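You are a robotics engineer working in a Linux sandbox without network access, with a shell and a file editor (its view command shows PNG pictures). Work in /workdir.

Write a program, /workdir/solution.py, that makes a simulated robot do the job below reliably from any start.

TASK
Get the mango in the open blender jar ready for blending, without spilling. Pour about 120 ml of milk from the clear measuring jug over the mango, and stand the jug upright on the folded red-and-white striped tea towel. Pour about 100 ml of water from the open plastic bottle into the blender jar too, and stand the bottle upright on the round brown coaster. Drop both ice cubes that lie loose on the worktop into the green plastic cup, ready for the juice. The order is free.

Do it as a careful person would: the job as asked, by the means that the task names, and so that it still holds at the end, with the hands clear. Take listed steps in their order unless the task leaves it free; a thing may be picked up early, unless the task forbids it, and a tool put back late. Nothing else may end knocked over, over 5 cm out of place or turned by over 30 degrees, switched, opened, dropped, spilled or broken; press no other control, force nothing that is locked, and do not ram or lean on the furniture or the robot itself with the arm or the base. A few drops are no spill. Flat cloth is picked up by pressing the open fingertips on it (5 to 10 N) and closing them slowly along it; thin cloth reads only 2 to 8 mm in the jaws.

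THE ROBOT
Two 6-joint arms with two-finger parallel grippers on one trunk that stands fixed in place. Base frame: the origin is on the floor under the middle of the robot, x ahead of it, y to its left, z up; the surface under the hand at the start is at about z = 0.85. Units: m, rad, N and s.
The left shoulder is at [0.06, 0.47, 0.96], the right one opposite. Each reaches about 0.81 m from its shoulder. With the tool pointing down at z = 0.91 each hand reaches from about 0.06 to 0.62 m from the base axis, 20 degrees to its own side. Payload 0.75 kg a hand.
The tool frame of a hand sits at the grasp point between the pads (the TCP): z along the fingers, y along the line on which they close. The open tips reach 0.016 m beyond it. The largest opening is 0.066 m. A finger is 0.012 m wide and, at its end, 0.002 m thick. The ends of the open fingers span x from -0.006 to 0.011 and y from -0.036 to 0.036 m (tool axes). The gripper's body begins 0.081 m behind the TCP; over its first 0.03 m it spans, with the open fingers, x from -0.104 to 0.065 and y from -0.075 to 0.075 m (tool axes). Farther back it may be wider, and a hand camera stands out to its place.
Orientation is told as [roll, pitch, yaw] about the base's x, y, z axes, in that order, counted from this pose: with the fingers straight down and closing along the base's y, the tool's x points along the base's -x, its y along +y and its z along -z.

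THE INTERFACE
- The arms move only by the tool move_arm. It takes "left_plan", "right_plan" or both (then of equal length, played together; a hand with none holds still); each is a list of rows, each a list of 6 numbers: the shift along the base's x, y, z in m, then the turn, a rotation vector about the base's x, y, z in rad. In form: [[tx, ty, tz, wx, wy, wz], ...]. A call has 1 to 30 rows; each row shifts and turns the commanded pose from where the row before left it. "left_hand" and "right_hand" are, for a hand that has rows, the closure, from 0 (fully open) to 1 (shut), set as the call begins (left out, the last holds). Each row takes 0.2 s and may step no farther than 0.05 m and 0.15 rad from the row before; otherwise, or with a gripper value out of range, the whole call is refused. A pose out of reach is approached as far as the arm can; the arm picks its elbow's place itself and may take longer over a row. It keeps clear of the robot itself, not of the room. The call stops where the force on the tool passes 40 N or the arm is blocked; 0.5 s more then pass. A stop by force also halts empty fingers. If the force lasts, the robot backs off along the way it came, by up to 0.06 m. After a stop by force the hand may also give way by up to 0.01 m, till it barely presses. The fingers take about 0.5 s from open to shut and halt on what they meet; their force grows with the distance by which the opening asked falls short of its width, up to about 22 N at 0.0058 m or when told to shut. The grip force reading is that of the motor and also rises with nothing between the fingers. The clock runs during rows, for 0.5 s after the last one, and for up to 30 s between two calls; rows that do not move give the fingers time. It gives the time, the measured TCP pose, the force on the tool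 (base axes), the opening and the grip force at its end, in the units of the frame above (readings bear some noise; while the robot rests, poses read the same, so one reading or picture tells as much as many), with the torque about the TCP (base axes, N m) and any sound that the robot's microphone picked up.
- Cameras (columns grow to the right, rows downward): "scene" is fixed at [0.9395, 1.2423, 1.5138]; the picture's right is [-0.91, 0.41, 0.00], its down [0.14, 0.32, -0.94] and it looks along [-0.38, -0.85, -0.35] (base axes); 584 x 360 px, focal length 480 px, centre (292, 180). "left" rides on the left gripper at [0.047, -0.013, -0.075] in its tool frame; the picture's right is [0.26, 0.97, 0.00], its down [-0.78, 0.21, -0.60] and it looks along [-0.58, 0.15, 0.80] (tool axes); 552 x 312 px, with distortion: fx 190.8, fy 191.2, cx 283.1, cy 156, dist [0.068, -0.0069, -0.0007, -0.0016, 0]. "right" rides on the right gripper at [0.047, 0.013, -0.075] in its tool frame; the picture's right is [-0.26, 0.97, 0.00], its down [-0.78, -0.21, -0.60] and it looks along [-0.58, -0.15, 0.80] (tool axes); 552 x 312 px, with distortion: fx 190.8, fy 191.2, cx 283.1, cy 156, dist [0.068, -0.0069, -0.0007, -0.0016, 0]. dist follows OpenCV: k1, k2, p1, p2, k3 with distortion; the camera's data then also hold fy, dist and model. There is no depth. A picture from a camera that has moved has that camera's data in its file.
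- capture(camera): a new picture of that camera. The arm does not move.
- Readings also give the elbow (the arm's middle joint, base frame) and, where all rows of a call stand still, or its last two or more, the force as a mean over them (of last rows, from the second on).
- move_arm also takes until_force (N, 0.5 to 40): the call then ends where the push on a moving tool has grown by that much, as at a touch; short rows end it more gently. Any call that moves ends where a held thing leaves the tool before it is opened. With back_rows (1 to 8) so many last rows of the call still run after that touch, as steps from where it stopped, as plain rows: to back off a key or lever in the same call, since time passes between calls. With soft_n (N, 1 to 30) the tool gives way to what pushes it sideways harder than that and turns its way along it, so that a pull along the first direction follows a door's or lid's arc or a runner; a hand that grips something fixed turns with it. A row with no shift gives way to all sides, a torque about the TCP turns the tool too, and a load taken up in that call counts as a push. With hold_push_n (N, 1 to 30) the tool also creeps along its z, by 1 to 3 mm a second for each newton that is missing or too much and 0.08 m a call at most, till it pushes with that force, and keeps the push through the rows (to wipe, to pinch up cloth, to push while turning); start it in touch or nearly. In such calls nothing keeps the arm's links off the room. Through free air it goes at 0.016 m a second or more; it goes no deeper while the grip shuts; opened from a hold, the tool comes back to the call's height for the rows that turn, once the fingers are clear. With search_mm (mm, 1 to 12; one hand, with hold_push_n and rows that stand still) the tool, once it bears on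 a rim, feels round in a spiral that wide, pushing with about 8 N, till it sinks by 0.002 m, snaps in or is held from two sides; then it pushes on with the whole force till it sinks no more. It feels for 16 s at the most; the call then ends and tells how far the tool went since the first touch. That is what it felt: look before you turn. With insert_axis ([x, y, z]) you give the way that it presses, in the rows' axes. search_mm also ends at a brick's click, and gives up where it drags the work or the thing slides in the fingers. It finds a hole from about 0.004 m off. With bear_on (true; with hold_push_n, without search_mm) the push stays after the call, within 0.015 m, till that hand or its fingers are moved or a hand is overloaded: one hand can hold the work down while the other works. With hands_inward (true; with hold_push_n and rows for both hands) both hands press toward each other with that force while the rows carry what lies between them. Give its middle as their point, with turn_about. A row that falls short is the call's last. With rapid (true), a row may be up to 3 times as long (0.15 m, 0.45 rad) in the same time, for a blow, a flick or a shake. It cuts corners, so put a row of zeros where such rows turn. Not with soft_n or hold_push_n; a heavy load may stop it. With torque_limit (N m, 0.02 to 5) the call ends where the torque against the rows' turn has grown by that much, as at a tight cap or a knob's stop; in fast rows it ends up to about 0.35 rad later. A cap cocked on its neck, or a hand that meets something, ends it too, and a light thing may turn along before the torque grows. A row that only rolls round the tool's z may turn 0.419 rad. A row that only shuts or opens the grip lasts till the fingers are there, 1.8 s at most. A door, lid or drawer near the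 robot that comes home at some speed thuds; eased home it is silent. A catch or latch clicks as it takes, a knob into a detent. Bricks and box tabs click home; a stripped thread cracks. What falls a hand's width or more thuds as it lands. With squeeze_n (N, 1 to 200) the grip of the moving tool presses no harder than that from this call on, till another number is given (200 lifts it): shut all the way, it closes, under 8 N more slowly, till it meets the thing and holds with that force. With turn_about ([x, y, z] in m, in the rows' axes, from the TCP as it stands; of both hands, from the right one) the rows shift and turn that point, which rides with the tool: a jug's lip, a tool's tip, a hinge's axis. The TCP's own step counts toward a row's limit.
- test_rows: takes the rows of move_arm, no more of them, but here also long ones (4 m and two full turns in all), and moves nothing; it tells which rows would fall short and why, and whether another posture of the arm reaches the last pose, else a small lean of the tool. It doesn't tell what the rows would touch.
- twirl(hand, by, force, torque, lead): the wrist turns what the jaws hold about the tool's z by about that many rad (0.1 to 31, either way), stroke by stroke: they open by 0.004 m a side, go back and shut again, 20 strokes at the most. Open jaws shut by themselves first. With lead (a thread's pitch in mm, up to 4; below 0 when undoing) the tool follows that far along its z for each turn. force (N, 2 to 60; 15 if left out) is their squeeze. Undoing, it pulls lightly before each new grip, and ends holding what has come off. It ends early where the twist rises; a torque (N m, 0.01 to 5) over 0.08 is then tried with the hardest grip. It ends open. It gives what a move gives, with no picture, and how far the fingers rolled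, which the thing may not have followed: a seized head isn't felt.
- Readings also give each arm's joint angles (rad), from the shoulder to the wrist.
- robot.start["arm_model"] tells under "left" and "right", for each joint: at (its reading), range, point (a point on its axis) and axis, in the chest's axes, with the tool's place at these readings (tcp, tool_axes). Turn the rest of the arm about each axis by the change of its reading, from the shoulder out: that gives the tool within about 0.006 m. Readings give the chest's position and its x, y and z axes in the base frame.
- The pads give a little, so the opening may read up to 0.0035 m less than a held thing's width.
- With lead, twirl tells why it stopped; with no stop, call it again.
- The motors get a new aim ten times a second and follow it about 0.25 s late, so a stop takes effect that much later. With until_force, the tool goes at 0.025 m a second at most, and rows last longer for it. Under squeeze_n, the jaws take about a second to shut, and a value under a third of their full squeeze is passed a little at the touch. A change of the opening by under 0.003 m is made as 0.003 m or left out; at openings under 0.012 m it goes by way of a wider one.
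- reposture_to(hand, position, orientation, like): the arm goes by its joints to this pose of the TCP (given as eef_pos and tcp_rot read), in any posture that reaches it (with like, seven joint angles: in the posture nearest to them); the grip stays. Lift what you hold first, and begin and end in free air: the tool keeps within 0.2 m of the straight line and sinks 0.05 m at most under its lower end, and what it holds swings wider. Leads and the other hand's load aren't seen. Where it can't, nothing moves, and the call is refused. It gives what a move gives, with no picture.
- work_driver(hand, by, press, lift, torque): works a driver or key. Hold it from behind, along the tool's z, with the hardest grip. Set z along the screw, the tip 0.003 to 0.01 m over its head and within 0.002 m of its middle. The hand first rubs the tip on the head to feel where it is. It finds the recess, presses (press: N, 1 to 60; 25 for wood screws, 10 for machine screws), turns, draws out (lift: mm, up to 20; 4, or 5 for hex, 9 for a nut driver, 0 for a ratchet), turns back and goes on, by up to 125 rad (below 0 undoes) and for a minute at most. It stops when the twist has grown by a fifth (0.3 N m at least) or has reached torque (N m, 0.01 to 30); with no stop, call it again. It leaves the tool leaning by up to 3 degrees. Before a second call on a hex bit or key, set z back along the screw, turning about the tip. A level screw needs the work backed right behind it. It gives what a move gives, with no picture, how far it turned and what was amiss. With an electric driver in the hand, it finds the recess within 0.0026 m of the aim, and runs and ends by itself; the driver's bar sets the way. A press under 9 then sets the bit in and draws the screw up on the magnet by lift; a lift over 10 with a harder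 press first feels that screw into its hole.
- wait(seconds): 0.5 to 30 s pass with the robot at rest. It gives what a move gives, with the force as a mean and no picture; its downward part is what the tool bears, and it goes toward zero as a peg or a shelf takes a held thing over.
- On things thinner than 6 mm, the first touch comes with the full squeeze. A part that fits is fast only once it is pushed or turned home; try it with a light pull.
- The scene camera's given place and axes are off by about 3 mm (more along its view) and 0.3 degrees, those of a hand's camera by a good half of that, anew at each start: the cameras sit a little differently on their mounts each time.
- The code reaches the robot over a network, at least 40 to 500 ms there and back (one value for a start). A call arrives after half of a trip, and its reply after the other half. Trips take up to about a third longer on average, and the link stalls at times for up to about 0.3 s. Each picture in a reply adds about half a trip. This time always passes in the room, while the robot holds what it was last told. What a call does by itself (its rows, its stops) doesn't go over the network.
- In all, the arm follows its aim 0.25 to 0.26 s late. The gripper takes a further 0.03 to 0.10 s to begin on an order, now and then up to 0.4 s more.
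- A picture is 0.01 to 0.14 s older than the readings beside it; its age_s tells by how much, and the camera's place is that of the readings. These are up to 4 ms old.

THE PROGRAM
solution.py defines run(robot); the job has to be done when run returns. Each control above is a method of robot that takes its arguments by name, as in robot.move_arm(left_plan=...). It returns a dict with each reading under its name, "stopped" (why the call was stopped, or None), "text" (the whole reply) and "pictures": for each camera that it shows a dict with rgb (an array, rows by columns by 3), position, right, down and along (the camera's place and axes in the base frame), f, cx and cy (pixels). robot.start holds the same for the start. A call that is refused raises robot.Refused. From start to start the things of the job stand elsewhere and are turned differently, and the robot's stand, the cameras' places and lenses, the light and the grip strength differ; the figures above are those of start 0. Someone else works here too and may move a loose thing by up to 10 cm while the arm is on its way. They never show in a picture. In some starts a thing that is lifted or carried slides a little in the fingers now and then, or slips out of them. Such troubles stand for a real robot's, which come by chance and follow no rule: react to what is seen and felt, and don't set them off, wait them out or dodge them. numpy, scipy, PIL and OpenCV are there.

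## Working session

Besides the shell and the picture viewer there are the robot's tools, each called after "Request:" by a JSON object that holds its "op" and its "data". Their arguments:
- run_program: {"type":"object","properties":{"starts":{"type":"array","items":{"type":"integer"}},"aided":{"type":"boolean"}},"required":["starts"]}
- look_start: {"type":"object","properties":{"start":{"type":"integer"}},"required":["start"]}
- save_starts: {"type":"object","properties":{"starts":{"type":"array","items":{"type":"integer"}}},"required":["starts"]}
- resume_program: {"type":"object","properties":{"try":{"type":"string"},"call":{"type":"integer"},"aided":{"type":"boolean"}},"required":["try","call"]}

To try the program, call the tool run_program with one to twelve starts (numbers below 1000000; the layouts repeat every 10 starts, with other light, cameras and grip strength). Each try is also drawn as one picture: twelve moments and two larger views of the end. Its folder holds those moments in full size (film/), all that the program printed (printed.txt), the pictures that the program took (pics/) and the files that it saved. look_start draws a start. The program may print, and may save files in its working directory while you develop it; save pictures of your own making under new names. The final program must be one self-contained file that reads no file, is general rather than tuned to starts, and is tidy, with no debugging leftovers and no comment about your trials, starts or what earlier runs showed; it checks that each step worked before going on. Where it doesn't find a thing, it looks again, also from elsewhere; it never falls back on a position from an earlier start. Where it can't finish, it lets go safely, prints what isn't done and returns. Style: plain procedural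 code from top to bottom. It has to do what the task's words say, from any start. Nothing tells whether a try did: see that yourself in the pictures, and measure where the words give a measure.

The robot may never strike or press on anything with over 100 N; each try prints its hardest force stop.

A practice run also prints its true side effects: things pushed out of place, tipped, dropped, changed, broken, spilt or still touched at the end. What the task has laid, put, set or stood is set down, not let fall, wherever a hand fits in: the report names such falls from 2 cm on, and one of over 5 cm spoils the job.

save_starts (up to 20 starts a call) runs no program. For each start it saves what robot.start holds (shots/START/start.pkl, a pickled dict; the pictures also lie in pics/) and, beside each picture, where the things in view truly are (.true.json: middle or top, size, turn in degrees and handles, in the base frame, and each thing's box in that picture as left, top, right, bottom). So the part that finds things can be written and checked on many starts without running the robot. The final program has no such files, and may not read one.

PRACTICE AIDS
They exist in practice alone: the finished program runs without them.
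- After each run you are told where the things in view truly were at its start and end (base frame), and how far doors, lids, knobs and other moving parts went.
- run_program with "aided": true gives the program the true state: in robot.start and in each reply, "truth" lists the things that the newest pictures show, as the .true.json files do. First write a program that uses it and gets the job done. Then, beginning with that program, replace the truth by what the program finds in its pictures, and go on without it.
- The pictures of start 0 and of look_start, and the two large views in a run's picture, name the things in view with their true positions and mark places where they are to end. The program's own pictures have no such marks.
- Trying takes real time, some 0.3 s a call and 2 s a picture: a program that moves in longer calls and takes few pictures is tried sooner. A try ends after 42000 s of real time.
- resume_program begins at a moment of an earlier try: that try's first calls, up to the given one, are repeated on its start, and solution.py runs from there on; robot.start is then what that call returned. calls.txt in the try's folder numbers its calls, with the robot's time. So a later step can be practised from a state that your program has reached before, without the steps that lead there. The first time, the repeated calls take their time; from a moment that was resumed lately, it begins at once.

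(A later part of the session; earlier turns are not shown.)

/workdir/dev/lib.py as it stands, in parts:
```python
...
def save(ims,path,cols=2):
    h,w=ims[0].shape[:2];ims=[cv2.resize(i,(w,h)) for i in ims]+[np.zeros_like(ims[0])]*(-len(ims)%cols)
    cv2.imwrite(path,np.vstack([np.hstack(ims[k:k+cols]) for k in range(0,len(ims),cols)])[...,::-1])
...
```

Request:
{"op": "run_program", "data": {"starts": [60,61,62,63,64,65,66,67,68,69]}}

```text
start 60: the program ran to its end; ended at 444 s after 307 calls; force stops 0; side effects: none; picture: runs/039_start60/film.png
truly, at the start (base frame, m): measuring jug middle [0.304, -0.139, 0.922], turned 98.0 degrees; blender jar middle [0.48, 0.076, 0.966], turned -90.0 degrees; folded tea towel middle [0.611, -0.185, 0.858], turned 92.0 degrees; water bottle middle [0.462, 0.243, 0.956], turned 5.0 degrees; coaster middle [0.423, 0.491, 0.853], turned 80.0 degrees; plastic cup middle [0.305, 0.044, 0.9], turned 18.0 degrees; ice cube middle [0.285, 0.258, 0.861], turned 46.0 degrees; tea strainer middle [0.35, -0.4, 0.874], turned -90.0 degrees; drinking glass middle [0.55, -0.5, 0.912], turned -30.0 degrees; drinking glass middle [0.54, -0.37, 0.912], turned -50.0 degrees; spoon middle [0.29, 0.8, 0.859], turned -90.0 degrees; mango middle [0.618, 0.448, 0.883], turned -28.0 degrees; mango piece middle [0.485, 0.12, 0.989], turned -16.0 degrees; mango piece middle [0.456, 0.115, 0.952], turned -101.0 degrees
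truly, at the end (base frame, m): measuring jug middle [0.611, -0.173, 0.939], turned 107.0 degrees; blender jar middle [0.48, 0.076, 0.966], turned -90.0 degrees; folded tea towel middle [0.612, -0.189, 0.858], turned 94.0 degrees; water bottle middle [0.432, 0.503, 0.962], turned 114.0 degrees; coaster middle [0.423, 0.491, 0.853], turned 80.0 degrees; ice cube middle [0.308, 0.034, 0.866], turned 19.0 degrees; plastic cup middle [0.304, 0.045, 0.9], turned 18.0 degrees; tea strainer middle [0.35, -0.4, 0.874], turned -90.0 degrees; drinking glass middle [0.55, -0.5, 0.912], turned -30.0 degrees; drinking glass middle [0.54, -0.37, 0.912], turned -50.0 degrees; mango middle [0.618, 0.448, 0.883], turned -28.0 degrees; mango piece middle [0.485, 0.12, 0.989], turned -15.0 degrees
truly, parts that move: blender speed dial turns from 0 (shut) to 120 (open) degrees: 0 at the start, 0 to 0 on the way, 0 at the end; drive coupling turns from 0 (shut) to 360 (open) degrees: -0 at the start, -0 to -0 on the way, -0 at the end; pulse button slides from 0 (shut) to 3 (open) mm: -0 at the start, -0 to -0 on the way, -0 at the end; safety pin slides from 0 (shut) to 5 (open) mm: -0 at the start, -0 to -0 on the way, -0 at the end; top counter drawer slides from 0 (shut) to 475 (open) mm: 0 at the start, 0 to 0 on the way, 0 at the end
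Poured 100 ml of water.
Poured 121 ml of milk.
Done.

start 61: the program ran to its end; ended at 420 s after 299 calls; force stops 0; side effects: none; picture: runs/039_start61/film.png
truly, at the start (base frame, m): measuring jug middle [0.281, -0.243, 0.922], turned 84.0 degrees; blender jar middle [0.48, 0.026, 0.966], turned -90.0 degrees; folded tea towel middle [0.629, -0.236, 0.858], turned -174.0 degrees; water bottle middle [0.368, 0.204, 0.956], turned -117.0 degrees; coaster middle [0.353, 0.357, 0.853], turned 163.0 degrees; plastic cup middle [0.26, 0.033, 0.9], turned -3.0 degrees; tea strainer middle [0.35, -0.45, 0.874], turned -90.0 degrees; drinking glass middle [0.54, -0.42, 0.912], turned -50.0 degrees; drinking glass middle [0.55, -0.55, 0.912], turned -30.0 degrees; spoon middle [0.29, 0.75, 0.859], turned -90.0 degrees; mango middle [0.618, 0.398, 0.883], turned -28.0 degrees; mango middle [0.65, 0.477, 0.884], turned -20.0 degrees
truly, at the end (base frame, m): measuring jug middle [0.619, -0.225, 0.939], turned 101.0 degrees; blender jar middle [0.48, 0.026, 0.966], turned -90.0 degrees; folded tea towel middle [0.625, -0.25, 0.858], turned -171.0 degrees; water bottle middle [0.351, 0.352, 0.962], turned -57.0 degrees; coaster middle [0.353, 0.357, 0.853], turned 163.0 degrees; ice cube middle [0.262, 0.028, 0.865], turned -171.0 degrees; plastic cup middle [0.259, 0.037, 0.9], turned -2.0 degrees; ice cube middle [0.265, 0.029, 0.888], turned -3.0 degrees; tea strainer middle [0.35, -0.45, 0.874], turned -90.0 degrees; drinking glass middle [0.54, -0.42, 0.912], turned -50.0 degrees; drinking glass middle [0.55, -0.55, 0.912], turned -30.0 degrees; mango middle [0.618, 0.398, 0.883], turned -28.0 degrees; mango middle [0.65, 0.477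, 0.884], turned -20.0 degrees
truly, parts that move: blender speed dial turns from 0 (shut) to 120 (open) degrees: 0 at the start, 0 to 0 on the way, 0 at the end; drive coupling turns from 0 (shut) to 360 (open) degrees: -0 at the start, -0 to -0 on the way, -0 at the end; pulse button slides from 0 (shut) to 3 (open) mm: -0 at the start, -0 to -0 on the way, -0 at the end; safety pin slides from 0 (shut) to 5 (open) mm: -0 at the start, -0 to -0 on the way, -0 at the end; top counter drawer slides from 0 (shut) to 475 (open) mm: 0 at the start, 0 to 0 on the way, 0 at the end; left counter cupboard door turns from 0 (shut) to 108 (open) degrees: 0 at the start, 0 to 0 on the way, 0 at the end
Poured 98 ml of water.
Poured 119 ml of milk.
Done.

start 62: the program ran to its end; ended at 406 s after 315 calls; force stops 0; side effects: none; picture: runs/039_start62/film.png
truly, at the start (base frame, m): measuring jug middle [0.317, -0.246, 0.922], turned 158.0 degrees; blender jar middle [0.48, -0.024, 0.966], turned -90.0 degrees; folded tea towel middle [0.563, -0.227, 0.858], turned 100.0 degrees; water bottle middle [0.422, 0.174, 0.956], turned 18.0 degrees; coaster middle [0.334, 0.359, 0.853], turned -72.0 degrees; plastic cup middle [0.352, -0.067, 0.9], turned 172.0 degrees; tea strainer middle [0.35, -0.5, 0.874], turned -90.0 degrees; drinking glass middle [0.54, -0.47, 0.912], turned -50.0 degrees; spoon middle [0.29, 0.7, 0.859], turned -90.0 degrees; drinking glass middle [0.55, -0.6, 0.912], turned -30.0 degrees; mango middle [0.618, 0.348, 0.883], turned -28.0 degrees
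truly, at the end (base frame, m): measuring jug middle [0.549, -0.205, 0.939], turned 158.0 degrees; blender jar middle [0.48, -0.024, 0.966], turned -90.0 degrees; folded tea towel middle [0.567, -0.228, 0.858], turned 101.0 degrees; water bottle middle [0.333, 0.359, 0.962], turned -22.0 degrees; coaster middle [0.334, 0.359, 0.853], turned -72.0 degrees; plastic cup middle [0.352, -0.066, 0.9], turned 172.0 degrees; tea strainer middle [0.35, -0.5, 0.874], turned -90.0 degrees; drinking glass middle [0.54, -0.47, 0.912], turned -50.0 degrees; spoon middle [0.29, 0.7, 0.859], turned -90.0 degrees; drinking glass middle [0.55, -0.6, 0.912], turned -30.0 degrees; mango middle [0.618, 0.348, 0.883], turned -28.0 degrees
truly, parts that move: blender speed dial turns from 0 (shut) to 120 (open) degrees: 0 at the start, 0 to 0 on the way, 0 at the end; drive coupling turns from 0 (shut) to 360 (open) degrees: -0 at the start, -0 to -0 on the way, -0 at the end; pulse button slides from 0 (shut) to 3 (open) mm: -0 at the start, -0 to -0 on the way, -0 at the end; safety pin slides from 0 (shut) to 5 (open) mm: -0 at the start, -0 to -0 on the way, -0 at the end; left counter cupboard door turns from 0 (shut) to 108 (open) degrees: 0 at the start, 0 to 0 on the way, 0 at the end
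Poured 98 ml of water.
Poured 122 ml of milk.
Done.

start 63: the program ran to its end; ended at 419 s after 318 calls; force stops 0; side effects: none; picture: runs/039_start63/film.png
truly, at the start (base frame, m): measuring jug middle [0.322, -0.177, 0.922], turned -31.0 degrees; blender jar middle [0.48, 0.026, 0.966], turned -90.0 degrees; folded tea towel middle [0.636, -0.227, 0.858], turned -28.0 degrees; water bottle middle [0.413, 0.212, 0.956], turned 171.0 degrees; coaster middle [0.401, 0.352, 0.853], turned -44.0 degrees; plastic cup middle [0.263, 0.0, 0.9], turned 11.0 degrees; tea strainer middle [0.35, -0.45, 0.874], turned -90.0 degrees; drinking glass middle [0.54, -0.42, 0.912], turned -50.0 degrees; drinking glass middle [0.55, -0.55, 0.912], turned -30.0 degrees; spoon middle [0.29, 0.75, 0.859], turned -90.0 degrees; mango middle [0.618, 0.398, 0.883], turned -28.0 degrees; mango middle [0.65, 0.477, 0.884], turned -20.0 degrees
truly, at the end (base frame, m): measuring jug middle [0.621, -0.247, 0.939], turned -116.0 degrees; blender jar middle [0.48, 0.026, 0.966], turned -90.0 degrees; folded tea towel middle [0.637, -0.225, 0.858], turned -28.0 degrees; water bottle middle [0.404, 0.343, 0.962], turned -100.0 degrees; coaster middle [0.401, 0.352, 0.853], turned -44.0 degrees; plastic cup middle [0.263, 0.002, 0.9], turned 11.0 degrees; ice cube middle [0.272, -0.005, 0.865], turned 41.0 degrees; tea strainer middle [0.35, -0.45, 0.874], turned -90.0 degrees; drinking glass middle [0.54, -0.42, 0.912], turned -50.0 degrees; drinking glass middle [0.55, -0.55, 0.912], turned -30.0 degrees; mango middle [0.618, 0.398, 0.883], turned -28.0 degrees
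truly, parts that move: blender speed dial turns from 0 (shut) to 120 (open) degrees: 0 at the start, 0 to 0 on the way, 0 at the end; drive coupling turns from 0 (shut) to 360 (open) degrees: -0 at the start, -0 to -0 on the way, -0 at the end; pulse button slides from 0 (shut) to 3 (open) mm: -0 at the start, -0 to -0 on the way, -0 at the end; safety pin slides from 0 (shut) to 5 (open) mm: -0 at the start, -0 to -0 on the way, -0 at the end
Poured 105 ml of water.
Poured 122 ml of milk.
Done.

start 64: the program ran to its end; ended at 516 s after 391 calls; force stops 0; side effects: none; picture: runs/039_start64/film.png
truly, at the start (base frame, m): measuring jug middle [0.358, -0.237, 0.922], turned 97.0 degrees; blender jar middle [0.53, -0.024, 0.966], turned -90.0 degrees; folded tea towel middle [0.583, -0.259, 0.858], turned 158.0 degrees; water bottle middle [0.446, 0.186, 0.956], turned 44.0 degrees; coaster middle [0.377, 0.353, 0.853], turned 87.0 degrees; plastic cup middle [0.334, -0.065, 0.9], turned 106.0 degrees; ice cube middle [0.293, 0.191, 0.861], turned 111.0 degrees; tea strainer middle [0.4, -0.5, 0.874], turned -90.0 degrees; spoon middle [0.34, 0.7, 0.859], turned -90.0 degrees; drinking glass middle [0.59, -0.47, 0.912], turned -50.0 degrees; drinking glass middle [0.6, -0.6, 0.912], turned -30.0 degrees
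truly, at the end (base frame, m): measuring jug middle [0.57, -0.233, 0.939], turned 142.0 degrees; blender jar middle [0.53, -0.024, 0.966], turned -90.0 degrees; folded tea towel middle [0.586, -0.262, 0.858], turned 160.0 degrees; water bottle middle [0.376, 0.362, 0.962], turned 130.0 degrees; coaster middle [0.377, 0.353, 0.853], turned 87.0 degrees; plastic cup middle [0.333, -0.066, 0.9], turned 106.0 degrees; tea strainer middle [0.4, -0.5, 0.874], turned -90.0 degrees; drinking glass middle [0.59, -0.47, 0.912], turned -50.0 degrees; drinking glass middle [0.6, -0.6, 0.912], turned -30.0 degrees
truly, parts that move: blender speed dial turns from 0 (shut) to 120 (open) degrees: 0 at the start, 0 to 0 on the way, 0 at the end; pulse button slides from 0 (shut) to 3 (open) mm: -0 at the start, -0 to -0 on the way, -0 at the end; drive coupling turns from 0 (shut) to 360 (open) degrees: -0 at the start, -0 to -0 on the way, -0 at the end; safety pin slides from 0 (shut) to 5 (open) mm: -0 at the start, -0 to -0 on the way, -0 at the end; left counter cupboard door turns from 0 (shut) to 108 (open) degrees: 0 at the start, 0 to 0 on the way, 0 at the end; top counter drawer slides from 0 (shut) to 475 (open) mm: 0 at the start, 0 to 0 on the way, 0 at the end
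Poured 98 ml of water.
Poured 119 ml of milk.
Trouble: the ice cube 2 isn't found.
Trouble: no ice cube is found.
Trouble: no ice cube is found.
Done.

start 65: the program ran to its end; ended at 491 s after 301 calls; force stops 0; side effects: none; picture: runs/039_start65/film.png
truly, at the start (base frame, m): measuring jug middle [0.349, -0.271, 0.922], turned -40.0 degrees; blender jar middle [0.48, -0.024, 0.966], turned -90.0 degrees; folded tea towel middle [0.637, -0.223, 0.858], turned 90.0 degrees; water bottle middle [0.395, 0.132, 0.956], turned 179.0 degrees; coaster middle [0.383, 0.294, 0.853], turned 97.0 degrees; plastic cup middle [0.268, -0.092, 0.9], turned 55.0 degrees; ice cube middle [0.382, -0.035, 0.861], turned 164.0 degrees; tea strainer middle [0.35, -0.5, 0.874], turned -90.0 degrees; drinking glass middle [0.54, -0.47, 0.912], turned -50.0 degrees; spoon middle [0.29, 0.7, 0.859], turned -90.0 degrees; drinking glass middle [0.55, -0.6, 0.912], turned -30.0 degrees; mango middle [0.618, 0.348, 0.883], turned -28.0 degrees; mango middle [0.65, 0.427, 0.884], turned -20.0 degrees
truly, at the end (base frame, m): measuring jug middle [0.636, -0.242, 0.939], turned -107.0 degrees; blender jar middle [0.48, -0.024, 0.966], turned -90.0 degrees; folded tea towel middle [0.638, -0.221, 0.858], turned 90.0 degrees; water bottle middle [0.384, 0.294, 0.962], turned -111.0 degrees; coaster middle [0.383, 0.294, 0.853], turned 97.0 degrees; plastic cup middle [0.268, -0.093, 0.9], turned 56.0 degrees; ice cube middle [0.278, -0.099, 0.865], turned 69.0 degrees; tea strainer middle [0.35, -0.5, 0.874], turned -90.0 degrees; drinking glass middle [0.54, -0.47, 0.912], turned -50.0 degrees; drinking glass middle [0.55, -0.6, 0.912], turned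 -30.0 degrees; mango middle [0.618, 0.348, 0.883], turned -28.0 degrees; mango middle [0.65, 0.427, 0.884], turned -20.0 degrees
truly, parts that move: blender speed dial turns from 0 (shut) to 120 (open) degrees: 0 at the start, 0 to 0 on the way, 0 at the end; drive coupling turns from 0 (shut) to 360 (open) degrees: -0 at the start, -0 to -0 on the way, -0 at the end; pulse button slides from 0 (shut) to 3 (open) mm: -0 at the start, -0 to -0 on the way, -0 at the end; safety pin slides from 0 (shut) to 5 (open) mm: -0 at the start, -0 to -0 on the way, -0 at the end; left counter cupboard door turns from 0 (shut) to 108 (open) degrees: 0 at the start, 0 to 0 on the way, 0 at the end
Poured 105 ml of water.
Poured 125 ml of milk.
Done.

start 66: the program ran to its end; ended at 512 s after 293 calls; force stops 0; side effects: none; picture: runs/039_start66/film.png
truly, at the start (base frame, m): measuring jug middle [0.367, -0.157, 0.922], turned 173.0 degrees; blender jar middle [0.53, 0.026, 0.966], turned -90.0 degrees; folded tea towel middle [0.689, -0.245, 0.858], turned 175.0 degrees; water bottle middle [0.359, 0.315, 0.956], turned 171.0 degrees; coaster middle [0.47, 0.32, 0.853], turned -90.0 degrees; ice cube middle [0.32, 0.214, 0.861], turned -107.0 degrees; plastic cup middle [0.341, 0.027, 0.9], turned -77.0 degrees; ice cube middle [0.405, 0.213, 0.861], turned 173.0 degrees; tea strainer middle [0.4, -0.45, 0.874], turned -90.0 degrees; drinking glass middle [0.59, -0.42, 0.912], turned -50.0 degrees; spoon middle [0.34, 0.75, 0.859], turned -90.0 degrees; drinking glass middle [0.6, -0.55, 0.912], turned -30.0 degrees
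truly, at the end (base frame, m): measuring jug middle [0.679, -0.232, 0.939], turned 100.0 degrees; blender jar middle [0.53, 0.026, 0.966], turned -90.0 degrees; folded tea towel middle [0.689, -0.25, 0.858], turned 177.0 degrees; water bottle middle [0.471, 0.324, 0.962], turned 153.0 degrees; coaster middle [0.47, 0.32, 0.853], turned -90.0 degrees; plastic cup middle [0.341, 0.027, 0.9], turned -77.0 degrees; ice cube middle [0.342, 0.016, 0.865], turned -173.0 degrees; tea strainer middle [0.4, -0.45, 0.874], turned -90.0 degrees; drinking glass middle [0.59, -0.42, 0.912], turned -50.0 degrees; drinking glass middle [0.6, -0.55, 0.912], turned -30.0 degrees
truly, parts that move: blender speed dial turns from 0 (shut) to 120 (open) degrees: 0 at the start, 0 to 0 on the way, 0 at the end; drive coupling turns from 0 (shut) to 360 (open) degrees: -0 at the start, -0 to -0 on the way, -0 at the end; pulse button slides from 0 (shut) to 3 (open) mm: -0 at the start, -0 to -0 on the way, -0 at the end; safety pin slides from 0 (shut) to 5 (open) mm: -0 at the start, -0 to -0 on the way, -0 at the end; left counter cupboard door turns from 0 (shut) to 108 (open) degrees: 0 at the start, 0 to 0 on the way, 0 at the end
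Poured 100 ml of water.
Poured 122 ml of milk.
Done.

start 67: the program ran to its end; ended at 399 s after 303 calls; force stops 0; side effects: none; picture: runs/039_start67/film.png
truly, at the start (base frame, m): measuring jug middle [0.352, -0.216, 0.922], turned 130.0 degrees; blender jar middle [0.53, 0.026, 0.966], turned -90.0 degrees; folded tea towel middle [0.661, -0.212, 0.858], turned 98.0 degrees; water bottle middle [0.338, 0.222, 0.956], turned -136.0 degrees; coaster middle [0.413, 0.404, 0.853], turned 92.0 degrees; ice cube middle [0.359, 0.084, 0.861], turned 13.0 degrees; plastic cup middle [0.392, -0.016, 0.9], turned -178.0 degrees; tea strainer middle [0.4, -0.45, 0.874], turned -90.0 degrees; spoon middle [0.34, 0.75, 0.859], turned -90.0 degrees; drinking glass middle [0.59, -0.42, 0.912], turned -50.0 degrees; drinking glass middle [0.6, -0.55, 0.912], turned -30.0 degrees
truly, at the end (base frame, m): measuring jug middle [0.646, -0.199, 0.939], turned 151.0 degrees; blender jar middle [0.53, 0.026, 0.966], turned -90.0 degrees; folded tea towel middle [0.663, -0.215, 0.858], turned 99.0 degrees; water bottle middle [0.414, 0.402, 0.962], turned -76.0 degrees; coaster middle [0.413, 0.404, 0.853], turned 92.0 degrees; ice cube middle [0.4, -0.023, 0.865], turned 133.0 degrees; plastic cup middle [0.391, -0.016, 0.9], turned -178.0 degrees; tea strainer middle [0.4, -0.45, 0.874], turned -90.0 degrees; drinking glass middle [0.59, -0.42, 0.912], turned -50.0 degrees; drinking glass middle [0.6, -0.55, 0.912], turned -30.0 degrees
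truly, parts that move: blender speed dial turns from 0 (shut) to 120 (open) degrees: 0 at the start, 0 to 0 on the way, 0 at the end; drive coupling turns from 0 (shut) to 360 (open) degrees: -0 at the start, -0 to -0 on the way, -0 at the end; pulse button slides from 0 (shut) to 3 (open) mm: -0 at the start, -0 to -0 on the way, -0 at the end; top counter drawer slides from 0 (shut) to 475 (open) mm: 0 at the start, 0 to 0 on the way, 0 at the end; left counter cupboard door turns from 0 (shut) to 108 (open) degrees: 0 at the start, 0 to 0 on the way, 0 at the end
Poured 102 ml of water.
Poured 115 ml of milk.
Done.

start 68: the program ran to its end; ended at 413 s after 279 calls; force stops 0; side effects: none; picture: runs/039_start68/film.png
truly, at the start (base frame, m): measuring jug middle [0.313, -0.346, 0.922], turned -9.0 degrees; blender jar middle [0.48, -0.074, 0.966], turned -90.0 degrees; folded tea towel middle [0.613, -0.318, 0.858], turned -159.0 degrees; water bottle middle [0.391, 0.158, 0.956], turned 136.0 degrees; coaster middle [0.408, 0.344, 0.853], turned -21.0 degrees; plastic cup middle [0.319, -0.079, 0.9], turned -109.0 degrees; tea strainer middle [0.35, -0.55, 0.874], turned -90.0 degrees; spoon middle [0.29, 0.65, 0.859], turned -90.0 degrees; drinking glass middle [0.54, -0.52, 0.912], turned -50.0 degrees; drinking glass middle [0.55, -0.65, 0.912], turned -30.0 degrees; mango piece middle [0.586, 0.649, 0.867], turned -60.0 degrees
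truly, at the end (base frame, m): measuring jug middle [0.614, -0.334, 0.939], turned -116.0 degrees; blender jar middle [0.48, -0.074, 0.966], turned -90.0 degrees; folded tea towel middle [0.616, -0.316, 0.858], turned -159.0 degrees; water bottle middle [0.411, 0.35, 0.962], turned -144.0 degrees; coaster middle [0.408, 0.344, 0.853], turned -21.0 degrees; plastic cup middle [0.319, -0.08, 0.9], turned -109.0 degrees; tea strainer middle [0.35, -0.55, 0.874], turned -90.0 degrees; drinking glass middle [0.54, -0.52, 0.912], turned -50.0 degrees; drinking glass middle [0.55, -0.65, 0.912], turned -30.0 degrees
truly, parts that move: blender speed dial turns from 0 (shut) to 120 (open) degrees: 0 at the start, 0 to 0 on the way, 0 at the end; pulse button slides from 0 (shut) to 3 (open) mm: -0 at the start, -0 to -0 on the way, -0 at the end; drive coupling turns from 0 (shut) to 360 (open) degrees: -0 at the start, -0 to -0 on the way, -0 at the end; safety pin slides from 0 (shut) to 5 (open) mm: -0 at the start, -0 to -0 on the way, -0 at the end; top counter drawer slides from 0 (shut) to 475 (open) mm: 0 at the start, 0 to 0 on the way, 0 at the end
Poured 97 ml of water.
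Poured 123 ml of milk.
Done.

start 69: the program ran to its end; ended at 468 s after 296 calls; force stops 0; side effects: none; picture: runs/039_start69/film.png
truly, at the start (base frame, m): measuring jug middle [0.328, -0.222, 0.922], turned 124.0 degrees; blender jar middle [0.48, 0.026, 0.966], turned -90.0 degrees; folded tea towel middle [0.567, -0.239, 0.858], turned -94.0 degrees; water bottle middle [0.283, 0.34, 0.956], turned -97.0 degrees; coaster middle [0.417, 0.383, 0.853], turned 173.0 degrees; ice cube middle [0.348, 0.246, 0.861], turned 176.0 degrees; plastic cup middle [0.287, 0.022, 0.9], turned 137.0 degrees; ice cube middle [0.379, 0.197, 0.861], turned 45.0 degrees; tea strainer middle [0.35, -0.45, 0.874], turned -90.0 degrees; drinking glass middle [0.54, -0.42, 0.912], turned -50.0 degrees; drinking glass middle [0.55, -0.55, 0.912], turned -30.0 degrees; spoon middle [0.29, 0.75, 0.859], turned -90.0 degrees; mango middle [0.618, 0.398, 0.883], turned -28.0 degrees; mango middle [0.65, 0.477, 0.884], turned -20.0 degrees
truly, at the end (base frame, m): measuring jug middle [0.562, -0.213, 0.939], turned 144.0 degrees; blender jar middle [0.48, 0.026, 0.966], turned -90.0 degrees; folded tea towel middle [0.57, -0.239, 0.858], turned -95.0 degrees; water bottle middle [0.419, 0.386, 0.962], turned -68.0 degrees; coaster middle [0.417, 0.383, 0.853], turned 173.0 degrees; ice cube middle [0.287, 0.011, 0.865], turned 80.0 degrees; plastic cup middle [0.287, 0.022, 0.9], turned 137.0 degrees; tea strainer middle [0.35, -0.45, 0.874], turned -90.0 degrees; drinking glass middle [0.54, -0.42, 0.912], turned -50.0 degrees; drinking glass middle [0.55, -0.55, 0.912], turned -30.0 degrees; spoon middle [0.29, 0.75, 0.859], turned -90.0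 degrees; mango middle [0.618, 0.398, 0.883], turned -28.0 degrees
truly, parts that move: blender speed dial turns from 0 (shut) to 120 (open) degrees: 0 at the start, 0 to 0 on the way, 0 at the end; drive coupling turns from 0 (shut) to 360 (open) degrees: -0 at the start, -0 to -0 on the way, -0 at the end; pulse button slides from 0 (shut) to 3 (open) mm: -0 at the start, -0 to -0 on the way, -0 at the end; top counter drawer slides from 0 (shut) to 475 (open) mm: 0 at the start, 0 to 0 on the way, 0 at the end
Poured 99 ml of water.
Poured 120 ml of milk.
Done.
```

```bash
cd /workdir && md5sum solution.py && wc -l solution.py && ls runs | grep 039 && ls runs/039_start64 runs/039_start64/pics && cat runs/039_start64/printed.txt
```

```text
c03b467ea69e4805ee20e87352a8486c  solution.py
1449 solution.py
039_start60
039_start61
039_start62
039_start63
039_start64
039_start65
039_start66
039_start67
039_start68
039_start69
runs/039_start64:
calls.txt
film
film.png
pics
printed.txt
solution.py

runs/039_start64/pics:
000_left.json
000_left.png
000_right.json
000_right.png
000_scene.json
000_scene.png
002_left.json
002_left.png
004_left.json
004_left.png
006_left.json
006_left.png
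009_left.json
009_left.png
011_left.json
011_left.png
013_left.json
013_left.png
016_left.json
016_left.png
018_left.json
018_left.png
021_right.json
021_right.png
024_right.json
024_right.png
026_right.json
026_right.png
028_right.json
028_right.png
031_right.json
031_right.png
033_right.json
033_right.png
035_right.json
035_right.png
037_right.json
037_right.png
042_left.json
042_left.png
044_left.json
044_left.png
055_left.json
055_left.png
059_left.json
059_left.png
066_right.json
066_right.png
069_right.json
069_right.png
070_left.json
070_left.png
071_right.json
071_right.png
074_left.json
074_left.png
075_right.json
075_right.png
077_right.json
077_right.png
079_right.json
079_right.png
082_right.json
082_right.png
084_right.json
084_right.png
086_right.json
086_right.png
089_right.json
089_right.png
091_right.json
091_right.png
093_right.json
093_right.png
096_right.json
096_right.png
098_right.json
098_right.png
100_right.json
100_right.png
102_right.json
102_right.png
105_right.json
105_right.png
107_right.json
107_right.png
109_right.json
109_right.png
112_right.json
112_right.png
114_right.json
114_right.png
117_left.json
117_left.png
123_right.json
123_right.png
150_left.json
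150_left.png
155_right.json
155_right.png
161_left.json
161_left.png
174_left.json
174_left.png
176_left.json
176_left.png
177_left.json
177_left.png
180_left.json
180_left.png
182_left.json
182_left.png
184_left.json
184_left.png
186_left.json
186_left.png
188_left.json
188_left.png
191_left.json
191_left.png
193_left.json
193_left.png
195_left.json
195_left.png
197_left.json
197_left.png
199_left.json
199_left.png
201_left.json
201_left.png
204_left.json
204_left.png
206_left.json
206_left.png
208_left.json
208_left.png
210_left.json
210_left.png
212_left.json
212_left.png
215_left.json
215_left.png
227_left.json
227_left.png
260_right.json
260_right.png
262_right.json
262_right.png
264_right.json
264_right.png
266_right.json
266_right.png
268_right.json
268_right.png
281_right.json
281_right.png
299_right.json
299_right.png
301_right.json
301_right.png
303_right.json
303_right.png
308_right.json
308_right.png
311_right.json
311_right.png
313_right.json
313_right.png
316_right.json
316_right.png
318_right.json
318_right.png
320_right.json
320_right.png
324_left.json
324_left.png
326_left.json
326_left.png
328_left.json
328_left.png
332_left.json
332_left.png
335_right.json
335_right.png
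339_left.json
339_left.png
341_left.json
341_left.png
343_left.json
343_left.png
345_left.json
345_left.png
348_left.json
348_left.png
352_right.json
352_right.png
354_right.json
354_right.png
358_left.json
358_left.png
360_left.json
360_left.png
362_left.json
362_left.png
365_left.json
365_left.png
368_right.json
368_right.png
373_left.json
373_left.png
375_left.json
375_left.png
377_left.json
377_left.png
379_left.json
379_left.png
382_left.json
382_left.png
385_right.json
385_right.png
387_right.json
387_right.png
389_right.json
389_right.png
394_left.json
394_left.png
396_left.json
396_left.png
398_left.json
398_left.png
400_left.json
400_left.png
402_left.json
402_left.png
404_left.json
404_left.png
415_left.json
415_left.png
430_left.json
430_left.png
Poured 98 ml of water.
Poured 119 ml of milk.
Trouble: the ice cube 2 isn't found.
Trouble: no ice cube is found.
Trouble: no ice cube is found.
Done.
```

```bash
cd /workdir && python3 - <<'E'
import glob,os
from PIL import Image, ImageDraw
W,H=552,312
im=Image.new('RGB',(W*3,H*4))
for k,s in enumerate(range(60,70)):
    P=sorted(glob.glob(f'runs/039_start{s}/pics/*.png'))
    p=Image.open(P[-1]).convert('RGB')
    d=ImageDraw.Draw(p); d.text((5,5),f'{s} {os.path.basename(P[-1])}',fill=(255,0,0))
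    im.paste(p,((k%3)*W,(k//3)*H))
im.save('/tmp/last039.png')
E
ls dev/src; wc -l dev/src/*
```

```text
10_base.py
20_calib.py
25_plan.py
30_motion.py
40_see.py
60_options.py
70_skills.py
90_main.py
  211 dev/src/10_base.py
  139 dev/src/20_calib.py
  188 dev/src/25_plan.py
   93 dev/src/30_motion.py
  255 dev/src/40_see.py
  141 dev/src/60_options.py
  307 dev/src/70_skills.py
  115 dev/src/90_main.py
 1449 total
```

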